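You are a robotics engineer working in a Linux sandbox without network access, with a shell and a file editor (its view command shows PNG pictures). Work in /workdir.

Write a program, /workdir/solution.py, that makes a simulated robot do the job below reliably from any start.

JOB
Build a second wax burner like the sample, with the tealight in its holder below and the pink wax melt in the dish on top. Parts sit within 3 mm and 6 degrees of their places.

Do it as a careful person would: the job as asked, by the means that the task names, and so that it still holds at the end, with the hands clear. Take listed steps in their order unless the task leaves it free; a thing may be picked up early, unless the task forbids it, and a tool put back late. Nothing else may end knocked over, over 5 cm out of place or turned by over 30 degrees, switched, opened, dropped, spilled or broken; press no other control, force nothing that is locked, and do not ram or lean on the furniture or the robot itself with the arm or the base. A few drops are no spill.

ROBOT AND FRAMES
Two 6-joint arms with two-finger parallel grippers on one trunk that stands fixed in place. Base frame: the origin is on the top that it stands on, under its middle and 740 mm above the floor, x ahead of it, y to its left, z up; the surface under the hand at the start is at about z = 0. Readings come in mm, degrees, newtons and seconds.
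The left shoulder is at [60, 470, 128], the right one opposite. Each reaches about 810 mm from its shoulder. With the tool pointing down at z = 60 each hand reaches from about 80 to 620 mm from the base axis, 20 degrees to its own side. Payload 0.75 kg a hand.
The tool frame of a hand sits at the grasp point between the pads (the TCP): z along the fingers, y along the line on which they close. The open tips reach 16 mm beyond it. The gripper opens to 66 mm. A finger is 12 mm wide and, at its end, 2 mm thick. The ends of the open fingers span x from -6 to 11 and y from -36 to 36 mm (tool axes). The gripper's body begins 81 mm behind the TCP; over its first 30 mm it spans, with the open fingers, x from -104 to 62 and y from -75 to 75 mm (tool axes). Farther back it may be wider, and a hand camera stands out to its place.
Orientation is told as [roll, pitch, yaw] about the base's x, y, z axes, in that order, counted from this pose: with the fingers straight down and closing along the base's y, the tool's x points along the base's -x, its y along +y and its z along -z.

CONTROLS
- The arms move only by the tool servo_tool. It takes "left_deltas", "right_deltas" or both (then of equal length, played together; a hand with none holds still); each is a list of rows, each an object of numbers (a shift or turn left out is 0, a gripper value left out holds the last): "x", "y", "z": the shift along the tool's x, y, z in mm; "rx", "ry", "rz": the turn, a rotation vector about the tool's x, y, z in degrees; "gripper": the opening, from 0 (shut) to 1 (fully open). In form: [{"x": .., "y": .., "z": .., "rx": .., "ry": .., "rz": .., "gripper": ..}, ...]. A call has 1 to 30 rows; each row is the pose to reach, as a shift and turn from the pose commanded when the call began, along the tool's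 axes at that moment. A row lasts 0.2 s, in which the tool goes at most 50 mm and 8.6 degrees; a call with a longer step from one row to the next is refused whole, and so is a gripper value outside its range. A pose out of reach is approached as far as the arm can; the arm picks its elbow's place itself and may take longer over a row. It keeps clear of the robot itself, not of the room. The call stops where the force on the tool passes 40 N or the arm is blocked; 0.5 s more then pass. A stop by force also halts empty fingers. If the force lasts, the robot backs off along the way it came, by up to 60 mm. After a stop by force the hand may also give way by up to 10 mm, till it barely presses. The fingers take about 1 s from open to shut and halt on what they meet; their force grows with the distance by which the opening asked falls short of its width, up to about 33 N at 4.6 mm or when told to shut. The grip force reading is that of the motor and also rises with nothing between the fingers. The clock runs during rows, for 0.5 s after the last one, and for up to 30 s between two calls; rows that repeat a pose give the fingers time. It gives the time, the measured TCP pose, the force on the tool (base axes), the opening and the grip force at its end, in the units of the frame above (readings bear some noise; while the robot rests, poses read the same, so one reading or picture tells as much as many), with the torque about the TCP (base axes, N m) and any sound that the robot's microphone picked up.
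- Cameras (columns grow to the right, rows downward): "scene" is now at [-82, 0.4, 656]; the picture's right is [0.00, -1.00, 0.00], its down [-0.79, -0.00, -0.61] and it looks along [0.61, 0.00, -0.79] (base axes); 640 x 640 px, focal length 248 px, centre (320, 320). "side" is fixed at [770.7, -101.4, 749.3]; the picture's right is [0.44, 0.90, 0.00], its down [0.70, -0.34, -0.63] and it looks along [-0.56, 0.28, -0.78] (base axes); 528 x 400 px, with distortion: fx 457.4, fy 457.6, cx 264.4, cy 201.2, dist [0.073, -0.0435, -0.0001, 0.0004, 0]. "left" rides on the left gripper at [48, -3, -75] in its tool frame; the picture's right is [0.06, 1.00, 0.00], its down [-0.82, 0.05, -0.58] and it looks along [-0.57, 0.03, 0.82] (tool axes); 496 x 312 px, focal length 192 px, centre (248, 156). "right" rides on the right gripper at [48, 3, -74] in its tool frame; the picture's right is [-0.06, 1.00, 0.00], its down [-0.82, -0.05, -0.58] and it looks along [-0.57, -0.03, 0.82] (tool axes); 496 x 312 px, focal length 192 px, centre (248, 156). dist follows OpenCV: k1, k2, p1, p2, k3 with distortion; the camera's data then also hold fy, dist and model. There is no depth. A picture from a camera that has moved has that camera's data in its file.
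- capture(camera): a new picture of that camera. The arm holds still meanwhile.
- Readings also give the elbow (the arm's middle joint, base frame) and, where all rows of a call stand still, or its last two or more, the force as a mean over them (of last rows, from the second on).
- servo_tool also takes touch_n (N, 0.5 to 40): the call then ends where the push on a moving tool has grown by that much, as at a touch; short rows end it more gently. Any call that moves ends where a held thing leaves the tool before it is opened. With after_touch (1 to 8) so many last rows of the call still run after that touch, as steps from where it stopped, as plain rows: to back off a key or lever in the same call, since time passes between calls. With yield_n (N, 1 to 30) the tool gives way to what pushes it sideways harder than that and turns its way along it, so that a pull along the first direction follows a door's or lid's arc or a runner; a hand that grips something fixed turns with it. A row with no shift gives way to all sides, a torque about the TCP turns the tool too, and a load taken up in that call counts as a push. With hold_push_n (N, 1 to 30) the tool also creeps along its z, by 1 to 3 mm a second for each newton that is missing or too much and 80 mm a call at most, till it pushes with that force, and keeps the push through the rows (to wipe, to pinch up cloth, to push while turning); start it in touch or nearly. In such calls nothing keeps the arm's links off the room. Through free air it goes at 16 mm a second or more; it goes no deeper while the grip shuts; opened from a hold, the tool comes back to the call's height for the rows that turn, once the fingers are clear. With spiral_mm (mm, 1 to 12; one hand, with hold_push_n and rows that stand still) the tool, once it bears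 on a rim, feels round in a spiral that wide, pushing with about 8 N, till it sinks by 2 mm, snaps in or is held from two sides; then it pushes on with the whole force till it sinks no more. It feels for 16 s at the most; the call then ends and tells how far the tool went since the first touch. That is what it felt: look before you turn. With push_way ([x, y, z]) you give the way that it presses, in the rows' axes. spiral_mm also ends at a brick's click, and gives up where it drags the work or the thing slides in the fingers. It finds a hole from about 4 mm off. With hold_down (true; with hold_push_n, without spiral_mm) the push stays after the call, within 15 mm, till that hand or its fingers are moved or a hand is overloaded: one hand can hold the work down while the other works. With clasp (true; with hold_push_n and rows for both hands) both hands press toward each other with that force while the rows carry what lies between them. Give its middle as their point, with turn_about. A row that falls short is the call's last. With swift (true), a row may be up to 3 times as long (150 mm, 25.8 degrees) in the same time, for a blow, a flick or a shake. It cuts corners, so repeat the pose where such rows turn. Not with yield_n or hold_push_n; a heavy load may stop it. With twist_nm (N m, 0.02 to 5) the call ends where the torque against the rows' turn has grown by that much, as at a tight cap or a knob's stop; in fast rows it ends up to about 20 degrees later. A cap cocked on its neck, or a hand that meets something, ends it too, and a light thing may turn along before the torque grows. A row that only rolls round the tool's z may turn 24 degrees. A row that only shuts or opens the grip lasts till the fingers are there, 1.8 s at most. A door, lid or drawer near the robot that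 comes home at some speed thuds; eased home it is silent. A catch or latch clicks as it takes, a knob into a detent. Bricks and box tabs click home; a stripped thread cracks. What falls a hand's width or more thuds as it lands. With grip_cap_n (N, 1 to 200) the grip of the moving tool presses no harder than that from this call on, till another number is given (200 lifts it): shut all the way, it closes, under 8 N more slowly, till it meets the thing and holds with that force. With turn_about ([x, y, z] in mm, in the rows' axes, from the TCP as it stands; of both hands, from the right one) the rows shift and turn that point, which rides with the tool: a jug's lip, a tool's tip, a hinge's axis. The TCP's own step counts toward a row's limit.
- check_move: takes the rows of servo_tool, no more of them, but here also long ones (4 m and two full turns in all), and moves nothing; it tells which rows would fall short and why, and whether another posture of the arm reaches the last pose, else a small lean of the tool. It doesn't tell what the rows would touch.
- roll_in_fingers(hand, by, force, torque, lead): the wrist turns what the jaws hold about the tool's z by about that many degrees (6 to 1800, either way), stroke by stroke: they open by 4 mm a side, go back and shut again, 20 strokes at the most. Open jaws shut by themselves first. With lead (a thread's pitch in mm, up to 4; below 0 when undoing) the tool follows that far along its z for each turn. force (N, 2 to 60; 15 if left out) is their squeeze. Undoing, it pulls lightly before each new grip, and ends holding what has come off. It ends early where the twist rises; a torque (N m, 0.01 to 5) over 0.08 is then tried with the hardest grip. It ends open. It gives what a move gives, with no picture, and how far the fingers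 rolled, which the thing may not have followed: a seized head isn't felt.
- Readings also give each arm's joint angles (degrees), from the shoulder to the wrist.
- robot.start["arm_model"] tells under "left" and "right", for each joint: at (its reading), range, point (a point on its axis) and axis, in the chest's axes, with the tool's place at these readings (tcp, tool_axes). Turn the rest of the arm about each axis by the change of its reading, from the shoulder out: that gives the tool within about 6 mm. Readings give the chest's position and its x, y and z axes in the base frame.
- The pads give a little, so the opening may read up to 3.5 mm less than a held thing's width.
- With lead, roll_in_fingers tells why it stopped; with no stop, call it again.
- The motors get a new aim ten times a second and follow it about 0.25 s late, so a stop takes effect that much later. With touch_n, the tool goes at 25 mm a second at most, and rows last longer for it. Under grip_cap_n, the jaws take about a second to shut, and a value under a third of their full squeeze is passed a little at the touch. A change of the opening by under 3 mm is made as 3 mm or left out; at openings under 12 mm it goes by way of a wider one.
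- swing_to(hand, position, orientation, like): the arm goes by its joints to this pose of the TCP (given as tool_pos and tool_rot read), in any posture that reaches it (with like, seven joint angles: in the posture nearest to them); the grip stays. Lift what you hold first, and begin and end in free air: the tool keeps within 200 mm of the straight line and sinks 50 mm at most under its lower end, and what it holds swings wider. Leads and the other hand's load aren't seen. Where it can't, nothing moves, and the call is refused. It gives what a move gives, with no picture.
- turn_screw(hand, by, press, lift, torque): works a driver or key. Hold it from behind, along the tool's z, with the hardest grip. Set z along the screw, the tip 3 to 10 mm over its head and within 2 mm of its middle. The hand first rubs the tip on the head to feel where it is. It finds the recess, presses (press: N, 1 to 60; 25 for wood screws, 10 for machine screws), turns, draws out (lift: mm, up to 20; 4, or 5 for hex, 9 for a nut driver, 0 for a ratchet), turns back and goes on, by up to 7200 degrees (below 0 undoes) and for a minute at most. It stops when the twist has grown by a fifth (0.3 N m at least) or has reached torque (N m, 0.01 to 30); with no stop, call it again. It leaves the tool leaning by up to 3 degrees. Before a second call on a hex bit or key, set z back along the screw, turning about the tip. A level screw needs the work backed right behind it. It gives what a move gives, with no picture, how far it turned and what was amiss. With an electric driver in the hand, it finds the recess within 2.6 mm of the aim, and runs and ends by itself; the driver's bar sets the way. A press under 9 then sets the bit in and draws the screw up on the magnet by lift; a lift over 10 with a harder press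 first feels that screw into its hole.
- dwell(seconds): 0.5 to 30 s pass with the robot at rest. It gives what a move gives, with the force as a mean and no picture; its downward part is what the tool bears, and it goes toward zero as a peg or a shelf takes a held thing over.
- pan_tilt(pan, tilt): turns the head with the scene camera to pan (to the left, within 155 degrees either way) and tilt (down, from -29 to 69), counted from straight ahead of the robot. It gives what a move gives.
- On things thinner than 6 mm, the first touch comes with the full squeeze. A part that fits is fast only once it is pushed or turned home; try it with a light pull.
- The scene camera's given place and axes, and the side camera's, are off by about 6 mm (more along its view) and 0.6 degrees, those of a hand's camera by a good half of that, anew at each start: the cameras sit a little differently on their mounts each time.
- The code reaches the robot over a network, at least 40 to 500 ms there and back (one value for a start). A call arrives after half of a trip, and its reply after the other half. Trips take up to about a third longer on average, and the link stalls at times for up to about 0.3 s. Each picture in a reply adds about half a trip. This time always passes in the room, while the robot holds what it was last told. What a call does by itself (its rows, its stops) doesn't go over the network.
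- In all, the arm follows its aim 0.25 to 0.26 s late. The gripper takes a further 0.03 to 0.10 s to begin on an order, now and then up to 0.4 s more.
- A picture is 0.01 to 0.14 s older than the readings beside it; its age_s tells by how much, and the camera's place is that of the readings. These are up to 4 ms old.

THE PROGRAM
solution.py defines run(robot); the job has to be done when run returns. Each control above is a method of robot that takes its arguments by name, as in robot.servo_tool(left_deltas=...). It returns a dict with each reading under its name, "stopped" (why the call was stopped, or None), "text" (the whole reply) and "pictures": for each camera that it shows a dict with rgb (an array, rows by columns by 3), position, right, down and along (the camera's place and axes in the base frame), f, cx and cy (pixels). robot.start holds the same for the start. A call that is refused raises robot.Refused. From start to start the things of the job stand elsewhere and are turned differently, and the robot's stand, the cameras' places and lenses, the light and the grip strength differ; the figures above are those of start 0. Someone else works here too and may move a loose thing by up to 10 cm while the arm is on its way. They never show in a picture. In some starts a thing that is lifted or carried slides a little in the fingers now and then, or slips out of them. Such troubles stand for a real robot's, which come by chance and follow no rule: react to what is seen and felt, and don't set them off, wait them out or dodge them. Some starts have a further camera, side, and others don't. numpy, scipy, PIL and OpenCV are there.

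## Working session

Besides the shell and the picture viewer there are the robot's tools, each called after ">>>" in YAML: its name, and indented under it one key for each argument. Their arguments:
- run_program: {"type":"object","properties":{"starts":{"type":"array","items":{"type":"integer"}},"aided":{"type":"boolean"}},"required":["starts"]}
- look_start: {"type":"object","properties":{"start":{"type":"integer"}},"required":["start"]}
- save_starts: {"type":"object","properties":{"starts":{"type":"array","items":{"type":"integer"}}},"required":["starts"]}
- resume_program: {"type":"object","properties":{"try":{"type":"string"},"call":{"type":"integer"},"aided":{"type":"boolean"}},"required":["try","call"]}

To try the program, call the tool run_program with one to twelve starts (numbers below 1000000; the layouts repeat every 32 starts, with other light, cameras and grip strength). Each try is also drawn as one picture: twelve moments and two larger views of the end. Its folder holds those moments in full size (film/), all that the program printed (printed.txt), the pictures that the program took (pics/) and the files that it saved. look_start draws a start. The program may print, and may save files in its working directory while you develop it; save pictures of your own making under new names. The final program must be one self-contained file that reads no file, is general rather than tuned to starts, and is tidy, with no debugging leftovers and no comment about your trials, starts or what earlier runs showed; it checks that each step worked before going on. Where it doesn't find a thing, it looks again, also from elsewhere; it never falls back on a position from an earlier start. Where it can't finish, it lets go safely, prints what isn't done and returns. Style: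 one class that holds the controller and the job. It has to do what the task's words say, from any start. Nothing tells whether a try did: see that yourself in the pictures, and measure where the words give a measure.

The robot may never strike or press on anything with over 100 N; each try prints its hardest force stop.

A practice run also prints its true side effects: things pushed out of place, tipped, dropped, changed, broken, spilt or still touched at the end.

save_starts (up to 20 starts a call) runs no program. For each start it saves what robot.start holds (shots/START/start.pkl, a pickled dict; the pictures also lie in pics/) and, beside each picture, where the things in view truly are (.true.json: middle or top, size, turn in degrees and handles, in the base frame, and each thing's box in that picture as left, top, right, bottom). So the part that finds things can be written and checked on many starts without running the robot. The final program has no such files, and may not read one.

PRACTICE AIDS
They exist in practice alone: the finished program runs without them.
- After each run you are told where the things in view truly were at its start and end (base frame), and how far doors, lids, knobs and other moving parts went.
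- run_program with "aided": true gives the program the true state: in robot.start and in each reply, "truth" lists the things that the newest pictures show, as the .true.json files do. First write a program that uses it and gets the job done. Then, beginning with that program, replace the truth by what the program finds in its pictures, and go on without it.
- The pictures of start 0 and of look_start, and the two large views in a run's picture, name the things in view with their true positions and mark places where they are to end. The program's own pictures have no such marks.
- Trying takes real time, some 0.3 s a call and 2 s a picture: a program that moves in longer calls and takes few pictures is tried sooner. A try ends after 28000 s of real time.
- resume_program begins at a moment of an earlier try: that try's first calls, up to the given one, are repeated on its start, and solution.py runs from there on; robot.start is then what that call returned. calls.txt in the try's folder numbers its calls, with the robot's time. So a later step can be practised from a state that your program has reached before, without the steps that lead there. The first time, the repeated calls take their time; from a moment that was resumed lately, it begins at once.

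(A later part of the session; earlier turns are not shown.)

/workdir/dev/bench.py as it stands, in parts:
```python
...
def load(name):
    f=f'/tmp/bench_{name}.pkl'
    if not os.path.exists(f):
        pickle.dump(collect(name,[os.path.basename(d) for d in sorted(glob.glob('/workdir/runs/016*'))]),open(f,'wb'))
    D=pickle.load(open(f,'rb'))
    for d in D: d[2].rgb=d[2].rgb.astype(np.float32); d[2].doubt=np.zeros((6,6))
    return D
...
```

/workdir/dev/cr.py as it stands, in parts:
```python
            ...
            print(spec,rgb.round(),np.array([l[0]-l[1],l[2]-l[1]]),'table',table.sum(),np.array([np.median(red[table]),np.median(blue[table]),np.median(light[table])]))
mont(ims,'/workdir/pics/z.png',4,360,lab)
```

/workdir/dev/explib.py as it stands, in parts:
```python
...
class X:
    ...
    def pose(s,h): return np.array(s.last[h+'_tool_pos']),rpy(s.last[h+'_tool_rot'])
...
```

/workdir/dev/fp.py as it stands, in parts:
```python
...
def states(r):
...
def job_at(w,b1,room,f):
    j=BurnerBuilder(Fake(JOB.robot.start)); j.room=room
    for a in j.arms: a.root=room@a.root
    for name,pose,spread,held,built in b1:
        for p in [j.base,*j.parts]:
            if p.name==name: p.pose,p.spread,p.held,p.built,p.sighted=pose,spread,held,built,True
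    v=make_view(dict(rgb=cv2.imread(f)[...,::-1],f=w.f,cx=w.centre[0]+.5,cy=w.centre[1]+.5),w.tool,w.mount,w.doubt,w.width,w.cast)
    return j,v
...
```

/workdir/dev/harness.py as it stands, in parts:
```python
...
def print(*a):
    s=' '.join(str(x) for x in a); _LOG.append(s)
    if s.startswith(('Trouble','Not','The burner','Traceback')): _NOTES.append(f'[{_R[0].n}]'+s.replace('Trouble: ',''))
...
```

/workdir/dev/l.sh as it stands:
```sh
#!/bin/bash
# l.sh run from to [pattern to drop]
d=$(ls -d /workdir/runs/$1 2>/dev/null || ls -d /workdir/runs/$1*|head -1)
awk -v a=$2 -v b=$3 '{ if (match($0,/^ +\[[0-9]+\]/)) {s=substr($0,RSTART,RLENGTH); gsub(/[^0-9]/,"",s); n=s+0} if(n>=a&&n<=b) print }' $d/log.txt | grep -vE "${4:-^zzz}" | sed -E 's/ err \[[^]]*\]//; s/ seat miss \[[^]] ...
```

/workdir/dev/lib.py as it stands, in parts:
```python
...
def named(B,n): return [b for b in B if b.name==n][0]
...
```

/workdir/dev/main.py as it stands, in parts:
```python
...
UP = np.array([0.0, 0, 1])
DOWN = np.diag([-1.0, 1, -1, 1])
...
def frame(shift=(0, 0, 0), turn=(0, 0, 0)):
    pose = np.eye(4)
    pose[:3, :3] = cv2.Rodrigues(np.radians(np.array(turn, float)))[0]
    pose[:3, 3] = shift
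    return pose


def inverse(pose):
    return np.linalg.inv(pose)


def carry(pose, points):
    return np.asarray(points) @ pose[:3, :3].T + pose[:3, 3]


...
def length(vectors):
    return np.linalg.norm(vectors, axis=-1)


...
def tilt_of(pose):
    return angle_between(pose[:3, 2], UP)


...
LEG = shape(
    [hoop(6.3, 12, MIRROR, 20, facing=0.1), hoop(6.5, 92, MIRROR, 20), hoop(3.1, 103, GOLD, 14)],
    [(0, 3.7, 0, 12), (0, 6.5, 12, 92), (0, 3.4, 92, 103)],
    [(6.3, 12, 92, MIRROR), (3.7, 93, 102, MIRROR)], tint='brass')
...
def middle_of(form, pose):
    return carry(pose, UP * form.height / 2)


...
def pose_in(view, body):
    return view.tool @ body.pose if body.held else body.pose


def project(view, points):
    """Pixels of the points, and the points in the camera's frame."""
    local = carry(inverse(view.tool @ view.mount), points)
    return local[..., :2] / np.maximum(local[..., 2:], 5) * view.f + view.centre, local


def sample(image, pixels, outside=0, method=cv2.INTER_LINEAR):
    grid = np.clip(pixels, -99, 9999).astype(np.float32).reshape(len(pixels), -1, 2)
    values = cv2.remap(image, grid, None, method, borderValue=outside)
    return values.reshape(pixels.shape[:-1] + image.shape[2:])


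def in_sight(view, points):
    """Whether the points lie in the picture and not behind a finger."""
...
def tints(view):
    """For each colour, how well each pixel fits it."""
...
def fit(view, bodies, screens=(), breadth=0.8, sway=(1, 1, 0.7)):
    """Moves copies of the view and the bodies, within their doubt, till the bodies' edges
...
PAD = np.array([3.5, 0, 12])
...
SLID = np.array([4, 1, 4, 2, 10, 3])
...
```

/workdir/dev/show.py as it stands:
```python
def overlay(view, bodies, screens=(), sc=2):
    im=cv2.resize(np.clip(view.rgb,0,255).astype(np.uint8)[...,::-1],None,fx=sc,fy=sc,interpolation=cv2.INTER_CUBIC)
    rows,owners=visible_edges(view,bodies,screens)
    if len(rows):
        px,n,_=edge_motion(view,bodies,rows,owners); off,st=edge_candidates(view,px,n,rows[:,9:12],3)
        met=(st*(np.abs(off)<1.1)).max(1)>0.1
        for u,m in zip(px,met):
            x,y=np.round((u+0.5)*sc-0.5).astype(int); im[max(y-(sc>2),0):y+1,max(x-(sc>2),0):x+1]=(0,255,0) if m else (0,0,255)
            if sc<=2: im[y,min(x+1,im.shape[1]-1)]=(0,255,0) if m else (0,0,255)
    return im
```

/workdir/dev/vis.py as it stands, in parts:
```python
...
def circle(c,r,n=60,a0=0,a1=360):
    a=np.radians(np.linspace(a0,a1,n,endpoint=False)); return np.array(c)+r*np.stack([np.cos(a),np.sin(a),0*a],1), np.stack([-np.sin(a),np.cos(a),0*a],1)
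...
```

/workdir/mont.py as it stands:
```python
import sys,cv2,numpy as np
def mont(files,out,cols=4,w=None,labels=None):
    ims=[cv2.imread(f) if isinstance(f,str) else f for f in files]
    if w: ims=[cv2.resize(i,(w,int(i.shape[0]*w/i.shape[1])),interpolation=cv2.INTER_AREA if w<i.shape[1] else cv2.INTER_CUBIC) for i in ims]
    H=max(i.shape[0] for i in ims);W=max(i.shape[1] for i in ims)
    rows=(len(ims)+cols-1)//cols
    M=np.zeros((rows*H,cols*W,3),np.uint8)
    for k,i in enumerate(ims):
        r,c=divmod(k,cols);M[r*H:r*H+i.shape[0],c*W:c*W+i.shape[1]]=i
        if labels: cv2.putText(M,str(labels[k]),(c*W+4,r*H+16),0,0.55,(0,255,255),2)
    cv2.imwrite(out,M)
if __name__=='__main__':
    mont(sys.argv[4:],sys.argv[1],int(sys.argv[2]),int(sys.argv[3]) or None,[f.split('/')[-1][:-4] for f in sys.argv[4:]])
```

```bash
cd /workdir/dev && cat lib.py; cat fp.py | head -60; W=200 ./l.sh 017_start12 95 112 | grep -E "look|held|grip|Trouble|==|!!"; ls ../runs | wc -l; du -sh ../runs
```

```text
import sys,pickle,glob,json,time; sys.path[:0]=['/workdir','/workdir/dev']
exec(open('/workdir/dev/main.py').read()+open('/workdir/dev/show.py').read())
from mont import mont
np.set_printoptions(precision=2,suppress=True,linewidth=220)
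FORM=dict(board=BOARD,rack=shape(),base=BASE,holder=HOLDER,tealight=TEALIGHT,leg=LEG,ring=RING,dish=DISH,melt=MELT)
class Fake:
    Refused=KeyError
    def __init__(s,st): s.start=st
JOB=BurnerBuilder(Fake(pickle.load(open('/workdir/shots/0/start.pkl','rb'))))
def rundir(r): return sorted(glob.glob(f'/workdir/runs/{r}') or glob.glob(f'/workdir/runs/{r}*'))[0]
def picfiles(r):
    d=rundir(r); fs=[f for f in sorted(glob.glob(d+'/pics/*.png'),key=lambda f:int(f.split('/')[-1].split('_')[0])) if '/000_' not in f]
    ns=[int(l.split()[0]) for l in open(d+'/calls.txt') if 'capture' in l]
    return dict(zip(ns,fs))
def looks(r,after=True):
    out={}; PF=picfiles(r)
    for n,h,who,w,t0,b0,b1 in pickle.load(open(rundir(r)+'/dump.pkl','rb'))[0]:
        if w.rgb is None: w.rgb=cv2.imread(PF[n])[...,::-1]
        v=make_view(dict(rgb=w.rgb,f=w.f,cx=w.centre[0]+.5,cy=w.centre[1]+.5),w.tool if after else t0,w.mount,np.diag(np.square([1.5,1.5,1.5,.4,.4,.4])),w.width)
        B=[];k=0
        for name,pose,spread,held,*bl in (b1 if after else b0):
            if name=='sample': B.append(copy(JOB.sample[k])); k+=1; continue
            b=thing(name,FORM[name.split()[0]],pose,spread); b.held=held; b.built=bool(bl and bl[0]); B.append(b)
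        v.who=who; v.hand=h; out[n]=(v,B)
    return out
def named(B,n): return [b for b in B if b.name==n][0]
def zoom(v,B,b,half=60,sc=5,draw=True):
    im=overlay(v,B if draw else B[:1],JOB.sample[4:],sc); c=project(v,carry(pose_in(v,b),(0,0,b.shape.height*.7)))[0]
    im=cv2.copyMakeBorder(im,*[half*sc]*4,0); x,y=(c*sc).astype(int); return im[max(y,0):max(y,0)+2*half*sc,max(x,0):max(x,0)+2*half*sc]
# all hypotheses of search() on logged hand views, with features and labels
from lib import *
import os
TN={'holder':'tealight holder','tealight':'white tealight','leg':'brass leg','ring':'burner ring','dish':'melt dish','melt':'pink wax melt','base':'burner base'}
def states(r):
    d=rundir(r); dump,log,room=pickle.load(open(d+'/dump.pkl','rb')); PF=picfiles(r); K=None; seen={}
    for n,h,who,w,t0,b0,b1 in dump:
        T=log[n-1][2].get('truth') or []
        for t in T:
            if t['name']=='teal kit board': K=inverse(frame((*t['centre'][:2],0),(0,0,t['yaw'])))
        if who=='calibrate': seen[h]=colour_cast(Record(rgb=cv2.imread(PF[n])[...,::-1].astype(np.float32)))
        w.cast=seen.get(h)
        if K is None: continue
        yield n,who,w,b1,[(t['name'],carry(K,t['centre']),t.get('tilt',0)) for t in T if 'centre' in t],room,PF[n]
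def job_at(w,b1,room,f):
    j=BurnerBuilder(Fake(JOB.robot.start)); j.room=room
    for a in j.arms: a.root=room@a.root
    for name,pose,spread,held,built in b1:
        for p in [j.base,*j.parts]:
            if p.name==name: p.pose,p.spread,p.held,p.built,p.sighted=pose,spread,held,built,True
    v=make_view(dict(rgb=cv2.imread(f)[...,::-1],f=w.f,cx=w.centre[0]+.5,cy=w.centre[1]+.5),w.tool,w.mount,w.doubt,w.width,w.cast)
    return j,v
def graded(v,b,others):
    rows,owners=visible_edges(v,[b],others)
    if not len(rows): return 0
    rows[:,:3]+=rows[:,6:9]*b.swell
    px,n,_=edge_motion(v,[b],rows,owners); off,st=edge_candidates(v,px,n,rows[:,9:12],3)
    s=(st*(np.abs(off)<1.1)).max(1); return [np.mean(s>x) for x in (.1,.2,.3,.4,.5)]
def one(r):
    out=[]; rng=np.random.default_rng(1)
    for n,who,w,b1,T,room,f in states(r):
        if who=='check_load' or rng.random()>{'pick':.12,'judge':.6}.get(who,1): continue
        for name in ('holder','tealight','dish','melt','ring'):
            j,v=job_at(w,b1,room,f); p=named(j.parts,name)
            if any(q.held for q in j.parts) or any(q.built and (q.host is p or p in q.after) for q in j.parts if q is not p): continue
            if name=='ring' and rng.random()>.3: continue
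            p.source=j.seat_of(p) if p.host.pose is not None else None; p.pose=None; p.sighted=False; p.built=False
            if not j.ready(p) and rng.random()>.3: continue
            others=j.others(p); steady=copy(v); steady.doubt=np.zeros((6,6)); samples=len(outline(p.shape,np.full(3,200)))
            tr=[c for nm,c,t in T if nm==TN[name]]
            for kind,poses in enumerate((j.likely_poses,j.resting_poses,j.fallen_poses)):
                if kind==2 and (rng.random()>.25 or any(o[0]==r and o[1]==n and o[2]==name and o[4]<6 for o in out)): continue
                for pose,spread,bias in poses(v,p):
                    fd=fit(steady,[thing(name,p.shape,pose,spread)],others)[1][0]
                    if any(j.overlap(fd,o) for o in (others if kind==1 else j.sample)): continue
                    if kind==1 and (tilt_of(fd.pose)>7)==(spread is ROUGH): continue
                    if fd.seen<10: continue
                    mid=carry(fd.pose,(0,0,{'tealight':11.5}.get(name,p.shape.height/2)))
                    dist=min([length(mid-c) for c in tr],default=999)
                    out.append((r,n,name,kind,dist,bias,fd.match,min(1,fd.seen/(.55*samples)),colour_share(v,fd,others),graded(v,fd,others),length(mid-eye_of(v)),mid,who))
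    return out
if __name__=='__main__':
    from multiprocessing import Pool
    R=[d.split('/')[-1] for d in sorted(glob.glob('/workdir/runs/01[789]_*'))]
    res=sum(Pool(2).map(one,R,1),[]); pickle.dump(res,open('fp.pkl','wb')); print(len(res))
 [95] look left check_load tool [-1.1 35. 57.7] w 36.5 corr [0.1 0 0 0 0 -0.] hits 345/362 base:0.90/115 holder:1.00/47 tealight:0.91/67 leg 3:1.00/18 ring:1.00/16
 tealight held [-3.1 0 -23.7] ax(0.0,-0.2) at [0.3 37.6 34.] ax(0.4,0.4) TRUE-est [0. -0.6 -1.5] tilt 1 base [-0.4 -0.1 -0.]
 [96] grip 42 -> 41.6 force 0.2
 [99] grip 66 -> 65.9 force 0.0
 [100] look left judge tool [-0.8 36.8 92.9] w 65.9 corr [-0.2 0.2 0.2 0 0 0.1] hits 671/679 base:0.97/148 holder:0.99/110 tealight:0.95/65 leg 2:1.00/36 leg 3:1.00/41 ring:1.00/56 dish:1.00/67
== leg 1 pick 100 204.4
 [102] look left pick tool [107.9 65.8 188.2] w 33.0 corr [-0.5 -0.5 -0.3 0.2 0.1 -0.] hits 703/710 base:1.00/105 holder:1.00/36 tealight:0.94/18 leg 1:0.98/95 leg 2:0.98/66 ring:0.94/33
 [106] look left pick tool [110.5 61.9 164.8] w 33.0 corr [0. 0.1 -0.1 -0.1 0 0.] hits 628/635 base:1.00/88 holder:0.94/31 leg 1:1.00/95 leg 2:1.00/74 ring:0.94/16
 [109] look left pick tool [110.1 62.5 109.7] w 33.0 corr [-0.3 0.4 -0.3 -0.2 0 -0.1] hits 374/395 base:0.97/61 leg 1:0.92/96 leg 2:0.89/56
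 [110] grip 0 -> 12.0 force 33.0
 [112] look left check_load tool [110.3 63.1 140.7] w 6.7 corr [0.2 -0.2 0.1 0.2 0 -0.] hits 440/465 base:0.99/72 holder:1.00/37 tealight:1.00/19 leg 1:0.72/75
 leg 1 held [-6.9 0 -96.5] ax(2.0,-0.1) at [113.7 69. 44.2] ax(-1.0,-1.6) TRUE-est [0.1 -1.6 -16.7] tilt 0 base [0.3 -0.6 -0.]
== leg 1 put 112 226.5
98
3.0G	../runs
```

```bash
cd /workdir/dev && cat > sl.py <<'EOF'
# scores of slides along a held leg on logged views
from fp import *
S=np.arange(-36,37,6)
def one(r):
    out=[]
    for n,who,w,b1,T,room,f in states(r):
        held=[b for b in b1 if b[3] and b[0].startswith('leg')]
        if who!='check_load' or not held: continue
        j,v=job_at(w,b1,room,f); p=named(j.parts,held[0][0]); P=v.tool@p.pose; mid=middle_of(LEG,P)
        tr=[c for nm,c,t in T if nm=='brass leg']
        if not tr: continue
        c=min(tr,key=lambda c:length(c-mid)); e=(c-mid)@P[:3,2]
        if length(c-mid-e*P[:3,2])>6: continue
        steady=copy(v); steady.doubt=np.zeros((6,6)); g=copy(p); row=[]
        for s in S:
            g.spread=SLID; g.pose=p.pose@frame(UP*s); fd=fit(steady,[g])[1][0]
            row.append((s,(inverse(p.pose)@fd.pose)[2,3],fd.match,fd.seen))
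        out.append((r,n,e,w.width,carry(inverse(p.pose),PAD)[2],tilt_of(p.pose@DOWN),np.array(row)))
    return out
if __name__=='__main__':
    from multiprocessing import Pool
    R=[d.split('/')[-1] for d in sorted(glob.glob('/workdir/runs/01[789]_*')+glob.glob('/workdir/runs/020_*'))]
    res=sum(Pool(2).map(one,R,1),[]); pickle.dump(res,open('sl.pkl','wb')); print(len(res))
EOF
time python3 sl.py; python3 - <<'EOF'
import pickle,numpy as np
np.set_printoptions(precision=2,suppress=True,linewidth=220)
R=pickle.load(open('/workdir/dev/sl.pkl','rb'))
bad=0; T=[];F=[]
for r,n,e,w,pad,tilt,row in R:
    ok=np.abs(row[:,1]-e)<3.5
    t=row[ok,2].max(initial=0); f=row[np.abs(row[:,1]-e)>5,2].max(initial=0); T.append(t);F.append(f)
    if f>t-0.02 or abs(e)>4: print(r,n,f'e {e:.1f} w {w} pad {pad:.0f} tilt {tilt:.0f} true {t:.2f} false {f:.2f} at',row[row[:,2].argmax(),1].round(1))
print(len(R),np.percentile(T,[1,5,25,50]),np.percentile(F,[50,75,95,99]),np.percentile(np.subtract(T,F),[1,5,25,50]))
EOF
```

```text
640
017_start11 130 e -0.3 w 11.8 pad 84 tilt 0 true 0.88 false 0.90 at -6.3
017_start11 134 e 0.4 w 11.8 pad 84 tilt 0 true 0.91 false 0.90 at -3.6
017_start11 149 e -0.2 w 11.8 pad 62 tilt 0 true 0.87 false 0.85 at -0.9
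017_start11 151 e 0.3 w 11.8 pad 62 tilt 0 true 0.79 false 0.82 at -21.7
017_start11 159 e 0.5 w 11.8 pad 62 tilt 0 true 0.78 false 0.78 at -1.5
017_start11 163 e 0.6 w 11.8 pad 62 tilt 0 true 0.82 false 0.84 at -28.3
017_start11 167 e 0.6 w 11.8 pad 62 tilt 0 true 0.77 false 0.79 at -23.4
017_start12 112 e -16.6 w 6.7 pad 85 tilt 2 true 0.96 false 0.93 at -20.8
017_start12 114 e -17.0 w 6.7 pad 84 tilt 1 true 0.93 false 0.92 at -17.5
017_start12 118 e -5.3 w 6.7 pad 96 tilt 2 true 0.93 false 0.88 at -4.6
017_start12 122 e -0.4 w 6.7 pad 101 tilt 1 true 0.92 false 0.92 at -4.5
017_start12 126 e -0.4 w 6.5 pad 101 tilt 0 true 0.89 false 0.88 at -3.6
017_start12 129 e -1.1 w 6.9 pad 101 tilt 1 true 0.93 false 0.91 at -0.6
017_start12 142 e -0.9 w 6.9 pad 99 tilt 1 true 0.91 false 0.90 at 2.1
017_start12 166 e 0.1 w 12.0 pad 84 tilt 0 true 0.88 false 0.87 at -2.9
017_start2 122 e 0.2 w 11.9 pad 84 tilt 0 true 0.88 false 0.90 at -8.3
017_start2 146 e 0.7 w 11.9 pad 64 tilt 1 true 0.73 false 0.75 at -9.6
017_start28 89 e -0.0 w 11.9 pad 83 tilt 0 true 0.82 false 0.88 at -10.9
017_start28 93 e -1.0 w 11.9 pad 83 tilt 0 true 0.78 false 0.86 at -11.2
017_start28 95 e 0.1 w 11.9 pad 84 tilt 1 true 0.78 false 0.91 at -15.1
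017_start28 114 e -1.6 w 11.9 pad 82 tilt 1 true 0.91 false 0.92 at -19.6
017_start28 117 e -1.7 w 11.9 pad 83 tilt 0 true 0.88 false 0.89 at -22.1
017_start28 120 e -2.0 w 11.9 pad 83 tilt 1 true 0.88 false 0.87 at 2.1
017_start28 124 e -2.2 w 11.9 pad 82 tilt 1 true 0.83 false 0.92 at -22.7
017_start28 127 e -2.9 w 11.9 pad 81 tilt 1 true 0.91 false 0.91 at 0.4
017_start28 129 e -1.7 w 11.9 pad 82 tilt 1 true 0.83 false 0.91 at -7.5
017_start28 146 e -1.0 w 11.9 pad 62 tilt 2 true 0.75 false 0.83 at -11.2
017_start29 113 e 0.4 w 12.0 pad 84 tilt 1 true 0.84 false 0.88 at -13.0
017_start29 140 e 0.2 w 12.0 pad 63 tilt 0 true 0.85 false 0.83 at -0.5
017_start29 145 e 0.1 w 12.0 pad 63 tilt 0 true 0.84 false 0.82 at -0.0
017_start30 89 e -0.1 w 11.8 pad 63 tilt 1 true 0.62 false 0.82 at -9.1
017_start30 92 e 6.7 w 11.8 pad 70 tilt 2 true 0.64 false 0.78 at -4.9
017_start30 94 e 9.7 w 11.8 pad 73 tilt 4 true 0.62 false 0.66 at -3.7
017_start30 97 e 8.4 w 11.8 pad 71 tilt 3 true 0.65 false 0.79 at -20.8
017_start30 99 e 8.1 w 11.8 pad 71 tilt 3 true 0.65 false 0.79 at -1.4
017_start30 147 e -0.5 w 11.8 pad 64 tilt 1 true 0.77 false 0.79 at -26.3
017_start31 137 e -0.3 w 11.8 pad 84 tilt 1 true 0.90 false 0.91 at -16.1
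017_start31 139 e -0.7 w 11.8 pad 84 tilt 1 true 0.91 false 0.89 at -0.1
017_start5 111 e -0.1 w 11.7 pad 84 tilt 0 true 0.91 false 0.90 at -0.8
017_start7 85 e 0.3 w 11.8 pad 61 tilt 12 true 0.79 false 0.81 at -14.1
017_start7 87 e -0.2 w 11.8 pad 61 tilt 12 true 0.83 false 0.88 at -12.1
017_start7 141 e -0.1 w 11.8 pad 63 tilt 1 true 0.88 false 0.86 at -0.5
018_start32 78 e 0.1 w 11.9 pad 83 tilt 1 true 0.88 false 0.88 at -2.3
018_start36 118 e -1.3 w 11.9 pad 62 tilt 0 true 0.84 false 0.88 at -26.6
018_start40 125 e -0.2 w 11.8 pad 63 tilt 0 true 0.89 false 0.89 at -0.7
018_start41 121 e -1.0 w 11.8 pad 61 tilt 1 true 0.88 false 0.86 at -0.7
018_start42 79 e -1.0 w 11.8 pad 82 tilt 0 true 0.94 false 0.94 at -4.6
018_start42 84 e 0.1 w 11.8 pad 83 tilt 0 true 0.91 false 0.93 at -14.3
018_start47 174 e -0.2 w 11.8 pad 62 tilt 1 true 0.84 false 0.82 at -1.0
018_start54 103 e 0.5 w 11.9 pad 85 tilt 0 true 0.90 false 0.90 at -2.7
018_start54 139 e 0.8 w 11.9 pad 62 tilt 0 true 0.76 false 0.74 at -1.5
018_start54 147 e -0.1 w 11.9 pad 62 tilt 0 true 0.77 false 0.76 at -1.8
018_start56 95 e 0.8 w 12.2 pad 84 tilt 0 true 0.72 false 0.89 at -6.7
018_start56 126 e 1.4 w 12.2 pad 63 tilt 0 true 0.82 false 0.84 at -3.8
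019_start34 146 e 0.3 w 12.0 pad 63 tilt 0 true 0.79 false 0.82 at -24.2
019_start34 148 e -0.8 w 12.0 pad 62 tilt 0 true 0.82 false 0.83 at -8.6
019_start34 154 e -0.7 w 12.0 pad 63 tilt 0 true 0.89 false 0.88 at -1.2
019_start39 180 e -0.4 w 11.8 pad 63 tilt 12 true 0.49 false 0.69 at -7.5
019_start39 253 e -0.7 w 11.8 pad 61 tilt 0 true 0.61 false 0.67 at -25.2
019_start39 255 e -1.0 w 11.8 pad 60 tilt 0 true 0.61 false 0.67 at -40.7
019_start39 263 e -0.6 w 11.8 pad 61 tilt 0 true 0.80 false 0.79 at 0.1
019_start43 155 e -0.3 w 11.9 pad 85 tilt 0 true 0.92 false 0.91 at -1.8
019_start43 157 e 0.1 w 11.9 pad 85 tilt 0 true 0.90 false 0.92 at -6.4
019_start43 180 e -1.2 w 11.9 pad 64 tilt 0 true 0.83 false 0.86 at -32.7
019_start49 98 e 0.2 w 11.8 pad 85 tilt 0 true 0.87 false 0.86 at -1.2
019_start49 120 e 0.7 w 11.8 pad 84 tilt 0 true 0.79 false 0.84 at -15.6
019_start49 142 e 0.1 w 11.8 pad 63 tilt 0 true 0.77 false 0.76 at -2.9
019_start49 144 e -0.3 w 11.8 pad 62 tilt 1 true 0.00 false 0.84 at -34.3
019_start49 146 e -0.3 w 11.8 pad 62 tilt 0 true 0.59 false 0.75 at -12.0
019_start49 148 e 0.3 w 11.8 pad 62 tilt 1 true 0.75 false 0.74 at -0.8
019_start51 99 e -0.9 w 11.9 pad 82 tilt 0 true 0.91 false 0.90 at -0.2
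019_start51 124 e -2.1 w 11.9 pad 62 tilt 0 true 0.78 false 0.83 at -21.0
019_start51 161 e 6.4 w 11.9 pad 58 tilt 1 true 0.73 false 0.79 at -0.5
019_start51 163 e 9.6 w 11.9 pad 61 tilt 0 true 0.00 false 0.82 at -5.8
019_start51 166 e 8.6 w 11.9 pad 61 tilt 1 true 0.73 false 0.82 at -7.6
019_start51 168 e 9.3 w 11.7 pad 61 tilt 1 true 0.89 false 0.76 at 9.4
019_start59 99 e 0.0 w 11.6 pad 84 tilt 0 true 0.84 false 0.87 at 15.1
019_start59 125 e 0.1 w 12.0 pad 84 tilt 0 true 0.88 false 0.86 at -0.7
019_start62 190 e 0.3 w 12.0 pad 63 tilt 1 true 0.70 false 0.78 at -9.1
019_start62 194 e 1.0 w 12.0 pad 63 tilt 1 true 0.68 false 0.73 at -4.0
019_start86 172 e 0.1 w 12.0 pad 84 tilt 0 true 0.89 false 0.91 at -7.8
019_start88 89 e -0.3 w 11.9 pad 83 tilt 0 true 0.87 false 0.91 at -17.0
019_start88 112 e -0.3 w 11.9 pad 83 tilt 1 true 0.84 false 0.87 at -6.4
019_start88 131 e -1.0 w 11.9 pad 62 tilt 0 true 0.67 false 0.77 at -23.4
019_start88 136 e -1.4 w 11.9 pad 62 tilt 0 true 0.79 false 0.84 at -24.2
020_start37 125 e -0.5 w 11.5 pad 84 tilt 0 true 0.92 false 0.90 at -1.4
020_start37 127 e 2.1 w 11.5 pad 86 tilt 1 true 0.84 false 0.84 at -0.1
020_start39 96 e -0.4 w 11.8 pad 62 tilt 12 true 0.64 false 0.72 at -17.2
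020_start39 146 e -1.3 w 11.8 pad 63 tilt 0 true 0.63 false 0.75 at -25.1
020_start39 148 e -0.3 w 11.8 pad 64 tilt 0 true 0.68 false 0.79 at -27.3
020_start39 156 e -0.0 w 11.8 pad 64 tilt 0 true 0.00 false 0.82 at -26.8
020_start39 158 e 0.7 w 11.8 pad 64 tilt 1 true 0.64 false 0.68 at -3.3
020_start49 110 e 0.6 w 11.8 pad 84 tilt 0 true 0.87 false 0.85 at -0.8
020_start49 127 e -0.5 w 11.8 pad 62 tilt 1 true 0.79 false 0.78 at -3.0
020_start49 129 e -0.9 w 11.8 pad 62 tilt 1 true 0.87 false 0.85 at -1.4
020_start49 151 e 0.4 w 11.8 pad 64 tilt 0 true 0.73 false 0.76 at -24.9
020_start49 153 e 0.0 w 11.8 pad 64 tilt 0 true 0.72 false 0.75 at -15.9
020_start49 155 e 0.2 w 11.8 pad 64 tilt 0 true 0.77 false 0.84 at -26.3
020_start49 158 e 3.9 w 11.8 pad 68 tilt 2 true 0.80 false 0.81 at -22.1
020_start52 118 e 1.8 w 12.0 pad 64 tilt 51 true 0.81 false 0.79 at 2.9
020_start59 133 e 0.6 w 12.0 pad 84 tilt 0 true 0.87 false 0.88 at -19.1
020_start59 137 e 0.2 w 12.0 pad 84 tilt 0 true 0.84 false 0.89 at -15.9
020_start59 153 e -30.0 w 11.6 pad 63 tilt 1 true 1.00 false 0.82 at -29.0
020_start62 114 e 0.5 w 11.7 pad 62 tilt 1 true 0.78 false 0.83 at -20.4
020_start62 122 e 0.7 w 11.7 pad 62 tilt 1 true 0.80 false 0.82 at -27.5
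020_start62 126 e -0.4 w 11.7 pad 62 tilt 1 true 0.71 false 0.79 at -20.1
020_start62 172 e 0.6 w 11.7 pad 63 tilt 1 true 0.81 false 0.80 at -0.6
020_start88 69 e -0.6 w 12.0 pad 84 tilt 1 true 0.00 false 0.88 at -8.9
020_start88 71 e 5.1 w 12.0 pad 89 tilt 1 true 0.92 false 0.84 at 4.6
020_start88 73 e 4.5 w 11.9 pad 88 tilt 1 true 0.95 false 0.82 at 2.9
020_start88 124 e -0.6 w 11.9 pad 61 tilt 0 true 0.71 false 0.74 at -6.9
020_start88 126 e -1.0 w 11.9 pad 60 tilt 0 true 0.68 false 0.81 at -26.5
020_start88 130 e -1.2 w 11.9 pad 61 tilt 0 true 0.80 false 0.82 at -20.2
020_start88 133 e -1.4 w 11.9 pad 60 tilt 0 true 0.00 false 0.81 at -30.5
640 [0.6  0.76 0.88 0.93] [0.83 0.87 0.91 0.93] [-0.18 -0.05  0.05  0.09]
real	0m31.813s
user	1m1.573s
sys	0m0.498s
```

```bash
cd /workdir/dev && cat > sv.py <<'EOF'
from fp import *
ims=[];lab=[]
for a in sys.argv[1:]:
    r,N=a.split(':')
    for n,who,w,b1,T,room,f in states(r):
        if n!=int(N): continue
        j,v=job_at(w,b1,room,f); p=[q for q in j.parts if q.held][0]
        raw=cv2.resize(v.rgb.astype(np.uint8)[...,::-1],None,fx=4,fy=4,interpolation=cv2.INTER_CUBIC)
        for z in range(0,131,10):
            x,y=((project(v,carry(v.tool@p.pose,(0,0,z)))[0]+.5)*4).astype(int); cv2.circle(raw,(x+70,y),2,(0,255,0),-1); cv2.putText(raw,str(z),(x+76,y+5),0,.5,(0,255,0))
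        br=cv2.resize((tints(v)['brass']*255).astype(np.uint8),None,fx=4,fy=4)[...,None].repeat(3,2)
        ims.append(np.hstack([raw[250:1150,880:1180],br[250:1150,920:1080]])); lab.append(a[1:3]+a[9:])
mont(ims,'/workdir/pics/z.png',5,340,lab)
EOF
python3 sv.py 020_start39:146 019_start49:144 020_start88:133 017_start28:95 017_start30:89 020_start59:153 017_start12:112 019_start51:163 018_start56:95 020_start62:122
```

```text
(no output)
```

View /workdir/pics/z.png

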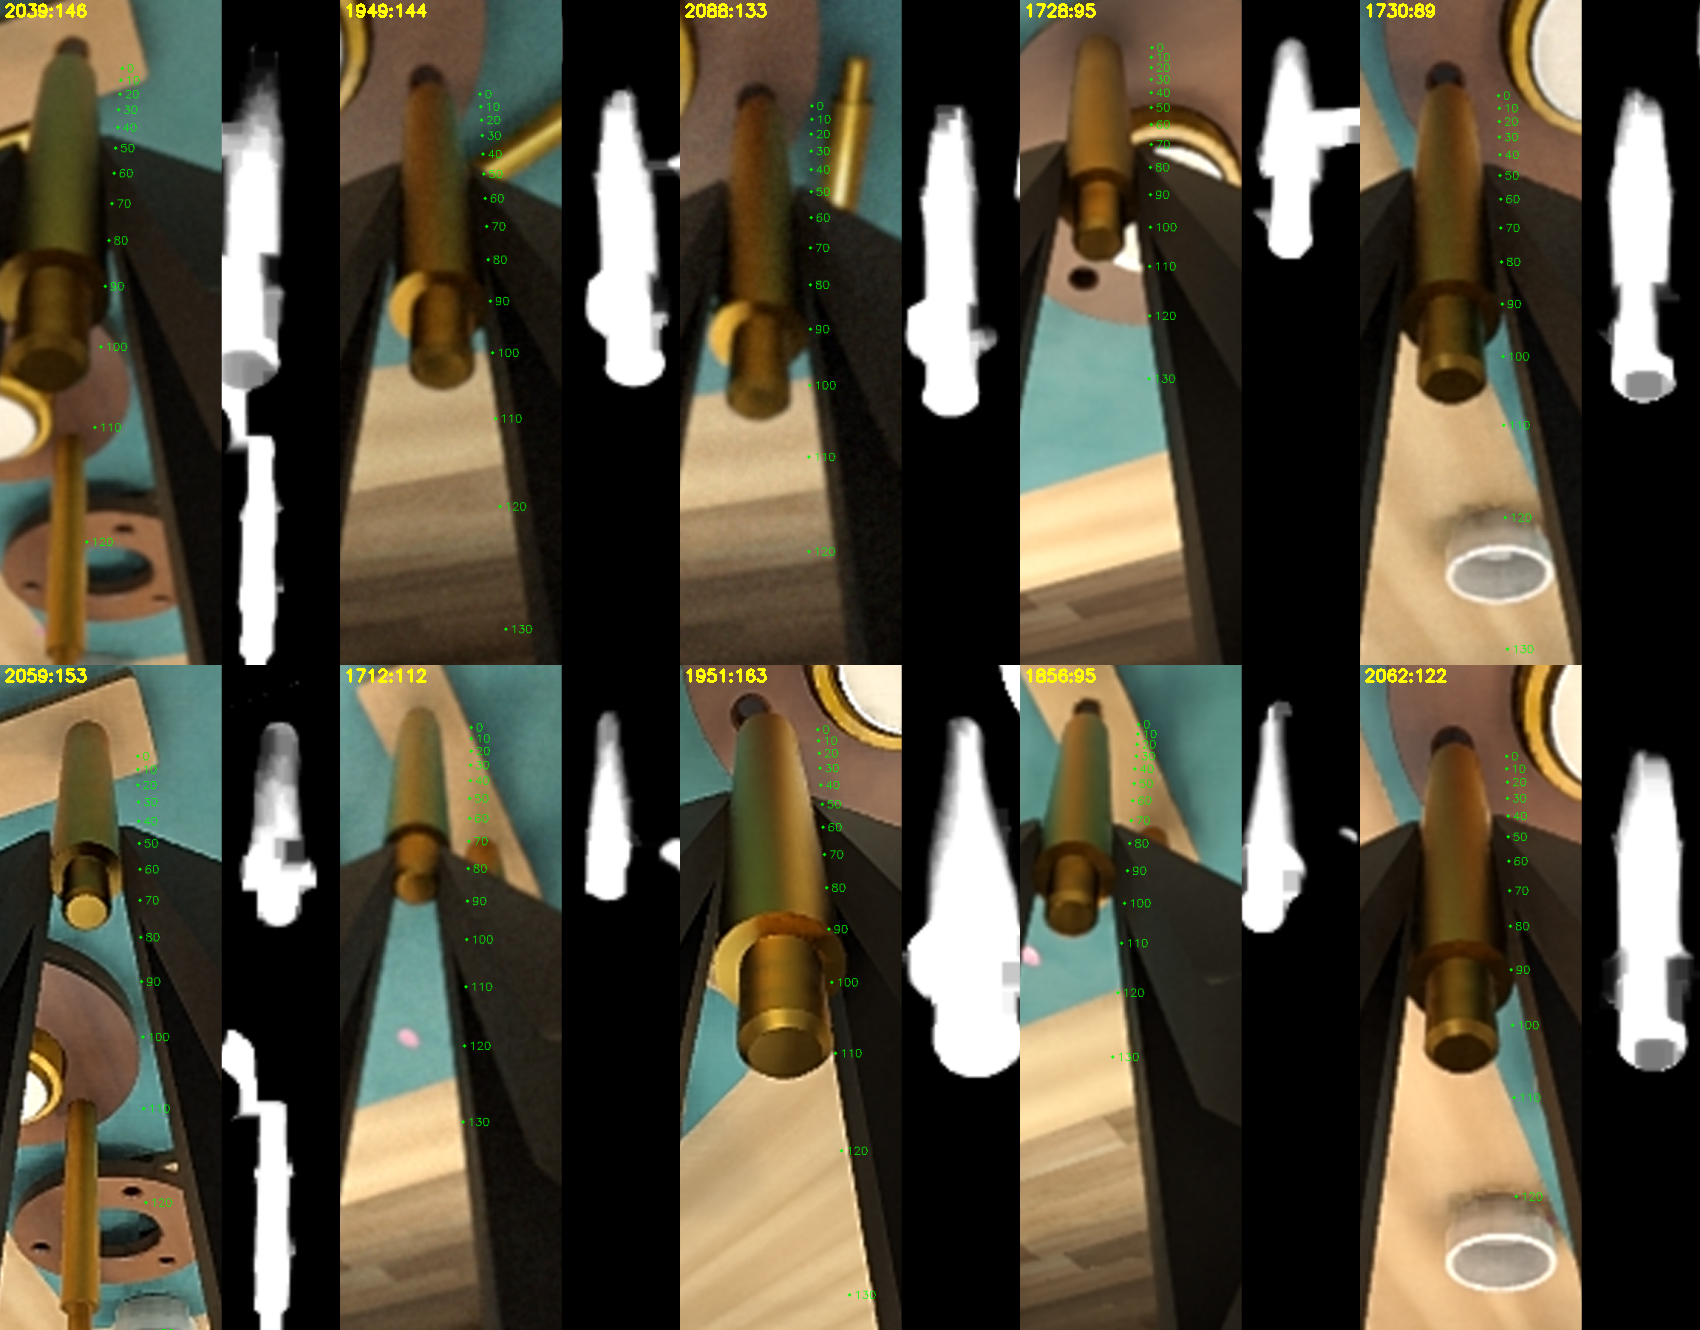

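```bash
cd /workdir/dev && cat > sl2.py <<'EOF'
from fp import *
def slide_of(view, leg):
    heights = np.arange(45, 130.0)
    axis = carry(pose_in(view, leg), np.outer(heights, UP))
    points = axis[:, None] + np.outer((-2, 0, 2), view.tool[:3, 1])
    brass = sample(tints(view)['brass'], project(view, points)[0]).min(1)
    end = np.cumsum(brass - 0.25).argmax()
    return heights[end] - 105, in_sight(view, axis)[end:end + 3].all(), brass[max(end-20,0):end].mean()
def one(r):
    out=[]
    for n,who,w,b1,T,room,f in states(r):
        held=[b for b in b1 if b[3] and b[0].startswith('leg')]
        if who!='check_load' or not held: continue
        j,v=job_at(w,b1,room,f); p=named(j.parts,held[0][0]); P=v.tool@p.pose; mid=middle_of(LEG,P)
        tr=[c for nm,c,t in T if nm=='brass leg']
        if not tr: continue
        c=min(tr,key=lambda c:length(c-mid)); e=(c-mid)@P[:3,2]
        if length(c-mid-e*P[:3,2])>6: continue
        out.append((r,n,e,np.degrees(np.arctan2(-p.pose[0,2],-p.pose[2,2])),*slide_of(v,p)))
    return out
if __name__=='__main__':
    from multiprocessing import Pool
    R=[d.split('/')[-1] for d in sorted(glob.glob('/workdir/runs/01[6789]_*')+glob.glob('/workdir/runs/02*'))]
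    res=sum(Pool(2).map(one,R,1),[])
    for r,n,e,lean,s,ok,b in res:
        if abs(s-e)>3 or abs(e)>3 or abs(lean)>20: print(r,n,f'e {e:.1f} lean {lean:.0f} slide {s} {ok} {b:.2f}')
    print(len(res),np.percentile([x[4]-x[2] for x in res],[1,5,50,95,99]))
EOF
time python3 sl2.py
```

```text
016_start18 132 e -1.1 lean 0 slide -7.0 True 1.00
016_start18 135 e -1.3 lean 0 slide -7.0 True 1.00
016_start20 115 e -1.6 lean -1 slide -7.0 True 1.00
016_start20 119 e -0.9 lean -1 slide -7.0 True 1.00
016_start20 122 e -1.2 lean -1 slide -7.0 True 1.00
016_start20 124 e -0.8 lean 1 slide -4.0 True 0.94
016_start21 106 e -1.3 lean -1 slide -6.0 True 0.98
016_start21 110 e -2.0 lean -1 slide -7.0 True 1.00
016_start24 105 e -1.9 lean -1 slide -5.0 True 0.99
016_start27 92 e -0.4 lean -1 slide -5.0 True 0.47
016_start27 106 e 1.1 lean -1 slide -2.0 True 0.77
016_start27 122 e 0.1 lean -1 slide -6.0 True 0.72
016_start27 126 e 0.4 lean -1 slide -6.0 True 0.23
016_start27 130 e 0.7 lean -1 slide -6.0 True 0.26
016_start27 134 e 0.2 lean -1 slide -6.0 True 0.41
016_start27 136 e 0.2 lean -1 slide -5.0 True 0.34
016_start27 151 e 0.5 lean -1 slide -5.0 True 0.75
017_start12 112 e -16.6 lean 2 slide -17.0 True 1.00
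017_start12 114 e -17.0 lean 1 slide -16.0 True 1.00
017_start12 118 e -5.3 lean 2 slide -4.0 True 1.00
017_start12 140 e -1.5 lean 1 slide 2.0 True 1.00
017_start2 126 e -1.8 lean -0 slide -5.0 True 0.99
017_start28 129 e -1.7 lean -1 slide 2.0 True 0.91
017_start30 92 e 6.7 lean 2 slide 1.0 True 0.48
017_start30 94 e 9.7 lean 4 slide 2.0 True 0.67
017_start30 97 e 8.4 lean 2 slide 2.0 True 0.75
017_start30 99 e 8.1 lean 3 slide 1.0 True 0.56
017_start6 81 e -0.7 lean -0 slide -7.0 True 1.00
017_start6 84 e -1.0 lean -0 slide -7.0 True 1.00
017_start6 105 e -1.5 lean -1 slide -7.0 True 1.00
017_start6 109 e -0.8 lean -0 slide -7.0 True 1.00
017_start7 87 e -0.2 lean -12 slide 3.0 True 0.92
018_start32 113 e -1.4 lean -0 slide -6.0 True 0.99
018_start35 75 e -1.0 lean 0 slide 2.0 True 1.00
018_start36 98 e -1.0 lean -0 slide -4.0 True 0.94
018_start40 69 e -0.5 lean -1 slide -7.0 True 1.00
018_start40 71 e -0.7 lean -1 slide -7.0 True 1.00
018_start40 73 e -0.4 lean -1 slide -7.0 True 1.00
018_start40 91 e -1.3 lean -0 slide -5.0 True 1.00
018_start41 100 e -1.5 lean -1 slide -5.0 True 1.00
018_start41 103 e -1.1 lean -1 slide -5.0 True 1.00
018_start41 105 e -1.0 lean -0 slide -5.0 True 1.00
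019_start38 113 e -1.1 lean -0 slide -7.0 True 1.00
019_start38 117 e -1.1 lean -0 slide -7.0 True 1.00
019_start38 121 e -0.7 lean -0 slide -7.0 True 1.00
019_start38 123 e -0.7 lean -0 slide -7.0 True 1.00
019_start38 125 e -0.9 lean -0 slide -7.0 True 1.00
019_start39 202 e -3.1 lean -52 slide 0.0 True 1.00
019_start39 205 e -2.0 lean -52 slide 7.0 False 0.82
019_start39 208 e -1.9 lean -52 slide 8.0 False 0.77
019_start39 210 e -1.3 lean -52 slide 9.0 False 0.64
019_start39 229 e -0.4 lean 12 slide 7.0 True 0.73
019_start44 111 e -1.1 lean -0 slide 2.0 True 1.00
019_start44 147 e -1.2 lean -0 slide -7.0 True 1.00
019_start44 151 e -0.8 lean -0 slide -7.0 True 1.00
019_start44 153 e -1.0 lean -0 slide -7.0 True 1.00
019_start44 155 e -0.4 lean 1 slide -7.0 True 1.00
019_start51 93 e -1.1 lean -0 slide 2.0 True 1.00
019_start51 161 e 6.4 lean 1 slide 2.0 True 0.86
019_start51 163 e 9.6 lean -0 slide 7.0 True 1.00
019_start51 166 e 8.6 lean -1 slide 7.0 True 0.99
019_start51 168 e 9.3 lean 1 slide 7.0 True 1.00
019_start59 99 e 0.0 lean -0 slide 11.0 True 0.62
019_start62 270 e -0.6 lean -50 slide -1.0 True 1.00
019_start62 273 e -2.0 lean -49 slide -6.0 True 0.98
019_start62 275 e -3.2 lean -45 slide 0.0 True 1.00
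019_start62 277 e -3.0 lean -47 slide 0.0 True 1.00
019_start62 282 e -2.5 lean -52 slide -1.0 True 1.00
019_start62 284 e -2.9 lean -52 slide -1.0 True 1.00
019_start62 286 e -2.7 lean -54 slide -1.0 True 1.00
019_start77 69 e -0.4 lean 0 slide -6.0 True 0.99
019_start77 89 e -1.1 lean -0 slide -7.0 True 1.00
019_start77 93 e -0.8 lean -0 slide -6.0 True 0.95
019_start77 97 e -1.6 lean -0 slide -7.0 True 0.98
019_start77 99 e -1.1 lean -0 slide -7.0 True 0.97
019_start86 153 e 1.3 lean 41 slide -1.0 True 0.60
019_start86 156 e 1.8 lean 39 slide -1.0 True 0.55
019_start86 158 e 2.1 lean 39 slide -1.0 True 0.54
020_start38 103 e -1.4 lean -0 slide -7.0 True 1.00
020_start38 107 e -1.5 lean -0 slide -7.0 True 1.00
020_start38 109 e -1.5 lean -0 slide -7.0 True 1.00
020_start38 111 e -0.7 lean -0 slide -7.0 True 1.00
020_start39 119 e -0.9 lean 11 slide 9.0 True 0.83
020_start48 133 e -1.0 lean -1 slide -4.0 True 1.00
020_start48 136 e -1.0 lean -1 slide -4.0 True 1.00
020_start49 158 e 3.9 lean 2 slide 0.0 True 1.00
020_start50 116 e -1.9 lean -1 slide -5.0 True 0.99
020_start50 120 e -1.4 lean -1 slide -5.0 True 0.99
020_start52 118 e 1.8 lean 51 slide -2.0 True 1.00
020_start52 121 e 0.2 lean 51 slide -3.0 True 1.00
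020_start52 123 e -0.4 lean 52 slide -3.0 True 1.00
020_start52 125 e -0.1 lean 52 slide -3.0 True 1.00
020_start52 127 e 0.6 lean 52 slide -3.0 True 1.00
020_start52 144 e -0.8 lean -1 slide -7.0 True 1.00
020_start52 147 e -1.5 lean -1 slide -7.0 True 1.00
020_start59 139 e -0.3 lean -0 slide -24.0 True 0.95
020_start59 153 e -30.0 lean 1 slide -29.0 True 0.87
020_start88 71 e 5.1 lean 1 slide 1.0 True 0.99
020_start88 73 e 4.5 lean 1 slide 1.0 True 1.00
799 [-6.43 -5.43  0.52  2.33  3.2 ]
real	0m8.744s
user	0m15.348s
sys	0m1.490s
```

```bash
cd /workdir/dev && python3 sv.py 020_start59:139 020_start38:107 016_start27:126 019_start59:99 020_start39:119 
```

```text
(no output)
```

View /workdir/pics/z.png

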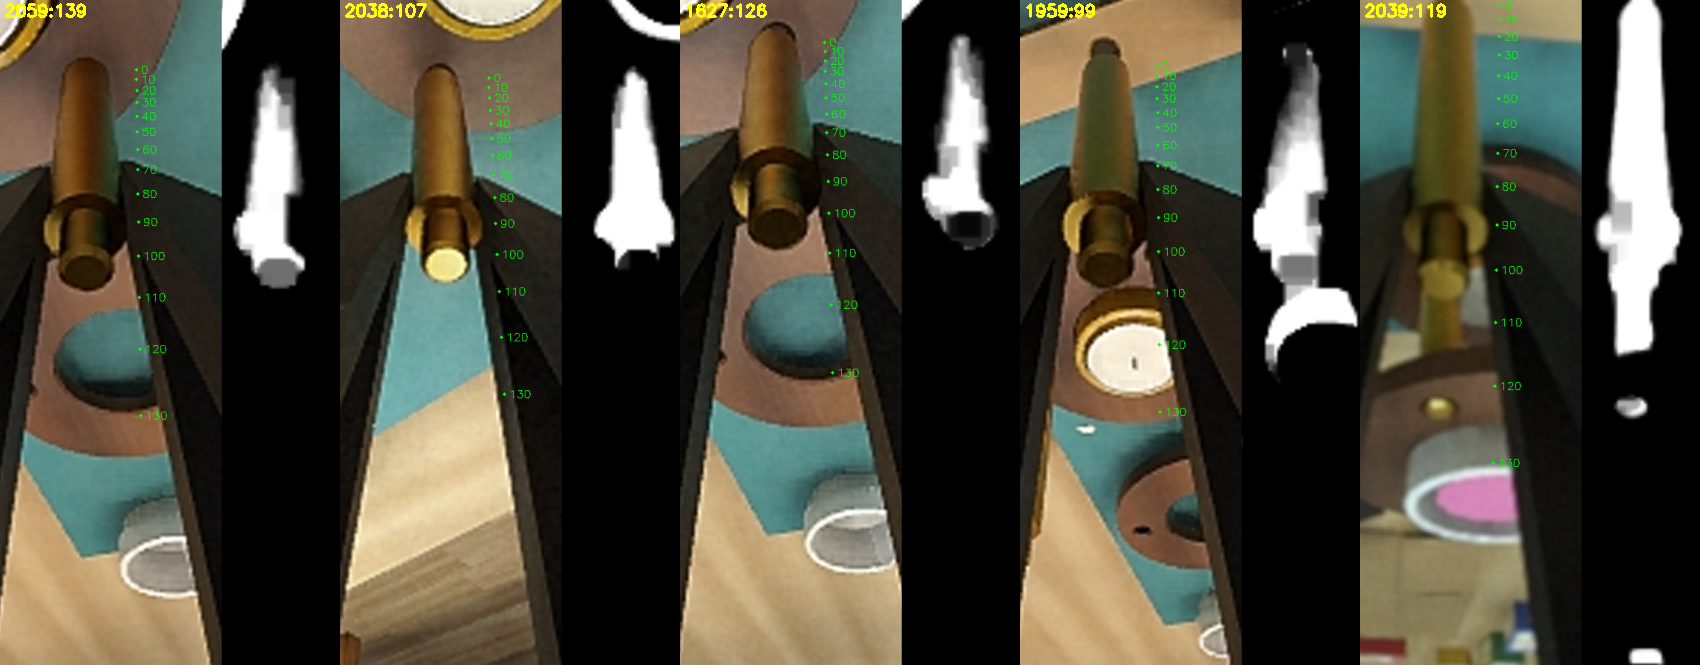

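```bash
cd /workdir/dev && sed -i 's/project(view, points)\[0\]).min(1)/project(view, points)[0]).mean(1)/; s/if abs(s-e)>3 or abs(e)>3 or abs(lean)>20/if s-e<-6.5 or s-e>5 or s<-7/' sl2.py && python3 sl2.py
```

```text
016_start19 124 e -0.7 lean 0 slide 15.0 True 0.54
016_start23 96 e -0.7 lean 0 slide 10.0 True 0.74
016_start23 119 e -0.4 lean -0 slide 14.0 True 0.53
016_start25 87 e -0.4 lean -0 slide 9.0 True 0.74
016_start25 109 e -0.3 lean -0 slide 8.0 True 0.78
016_start27 120 e -0.5 lean -1 slide 21.0 True 0.36
016_start27 151 e 0.5 lean -1 slide 24.0 True 0.36
017_start11 103 e -0.8 lean 0 slide 21.0 True 0.55
017_start11 124 e -0.5 lean -0 slide 20.0 True 0.62
017_start12 112 e -16.6 lean 2 slide -16.0 True 1.00
017_start12 114 e -17.0 lean 1 slide -15.0 True 0.99
017_start26 98 e -0.7 lean -0 slide 16.0 True 0.53
017_start30 94 e 9.7 lean 4 slide 3.0 True 0.85
017_start30 121 e -0.5 lean 11 slide 10.0 True 0.83
017_start30 147 e -0.5 lean 0 slide 24.0 True 0.38
017_start31 108 e -0.8 lean 0 slide 12.0 True 0.68
017_start7 136 e -0.6 lean -0 slide 24.0 True 0.44
018_start33 119 e -0.4 lean 0 slide 15.0 True 0.55
018_start33 145 e -0.2 lean 0 slide 10.0 True 0.72
018_start35 73 e -0.6 lean 0 slide 16.0 True 0.55
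018_start35 95 e -0.6 lean 0 slide 16.0 True 0.54
018_start40 67 e -0.3 lean -1 slide 18.0 True 0.48
018_start40 89 e -1.1 lean -0 slide 19.0 True 0.51
018_start42 73 e -0.0 lean -0 slide 16.0 True 0.54
018_start42 99 e -0.8 lean -1 slide 23.0 True 0.33
019_start39 205 e -2.0 lean -52 slide 7.0 False 0.86
019_start39 208 e -1.9 lean -52 slide 9.0 False 0.80
019_start39 210 e -1.3 lean -52 slide 9.0 False 0.72
019_start39 229 e -0.4 lean 12 slide 9.0 True 0.88
019_start39 253 e -0.7 lean 0 slide 21.0 True 0.27
019_start51 143 e -1.0 lean -0 slide 18.0 True 0.29
019_start51 161 e 6.4 lean 1 slide 13.0 True 0.54
019_start59 99 e 0.0 lean -0 slide 14.0 True 0.70
019_start59 117 e -0.3 lean 0 slide 14.0 True 0.76
019_start59 140 e 0.0 lean -0 slide 24.0 True 0.39
019_start62 218 e -1.1 lean 12 slide 9.0 True 0.85
019_start62 246 e 0.2 lean 0 slide 24.0 True 0.33
020_start39 119 e -0.9 lean 11 slide 10.0 True 0.93
020_start39 146 e -1.3 lean -0 slide 23.0 True 0.35
020_start51 149 e -0.5 lean 0 slide 17.0 True 0.36
020_start59 115 e -0.2 lean -1 slide 13.0 True 0.83
020_start59 131 e -0.6 lean -0 slide 13.0 True 0.80
020_start59 153 e -30.0 lean 1 slide -28.0 True 0.95
020_start62 148 e -0.7 lean 12 slide 11.0 True 0.80
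020_start62 172 e 0.6 lean -0 slide 24.0 True 0.33
020_start62 188 e -1.5 lean 0 slide 20.0 True 0.50
799 [-5.43 -3.57  1.36  8.36 21.81]
```

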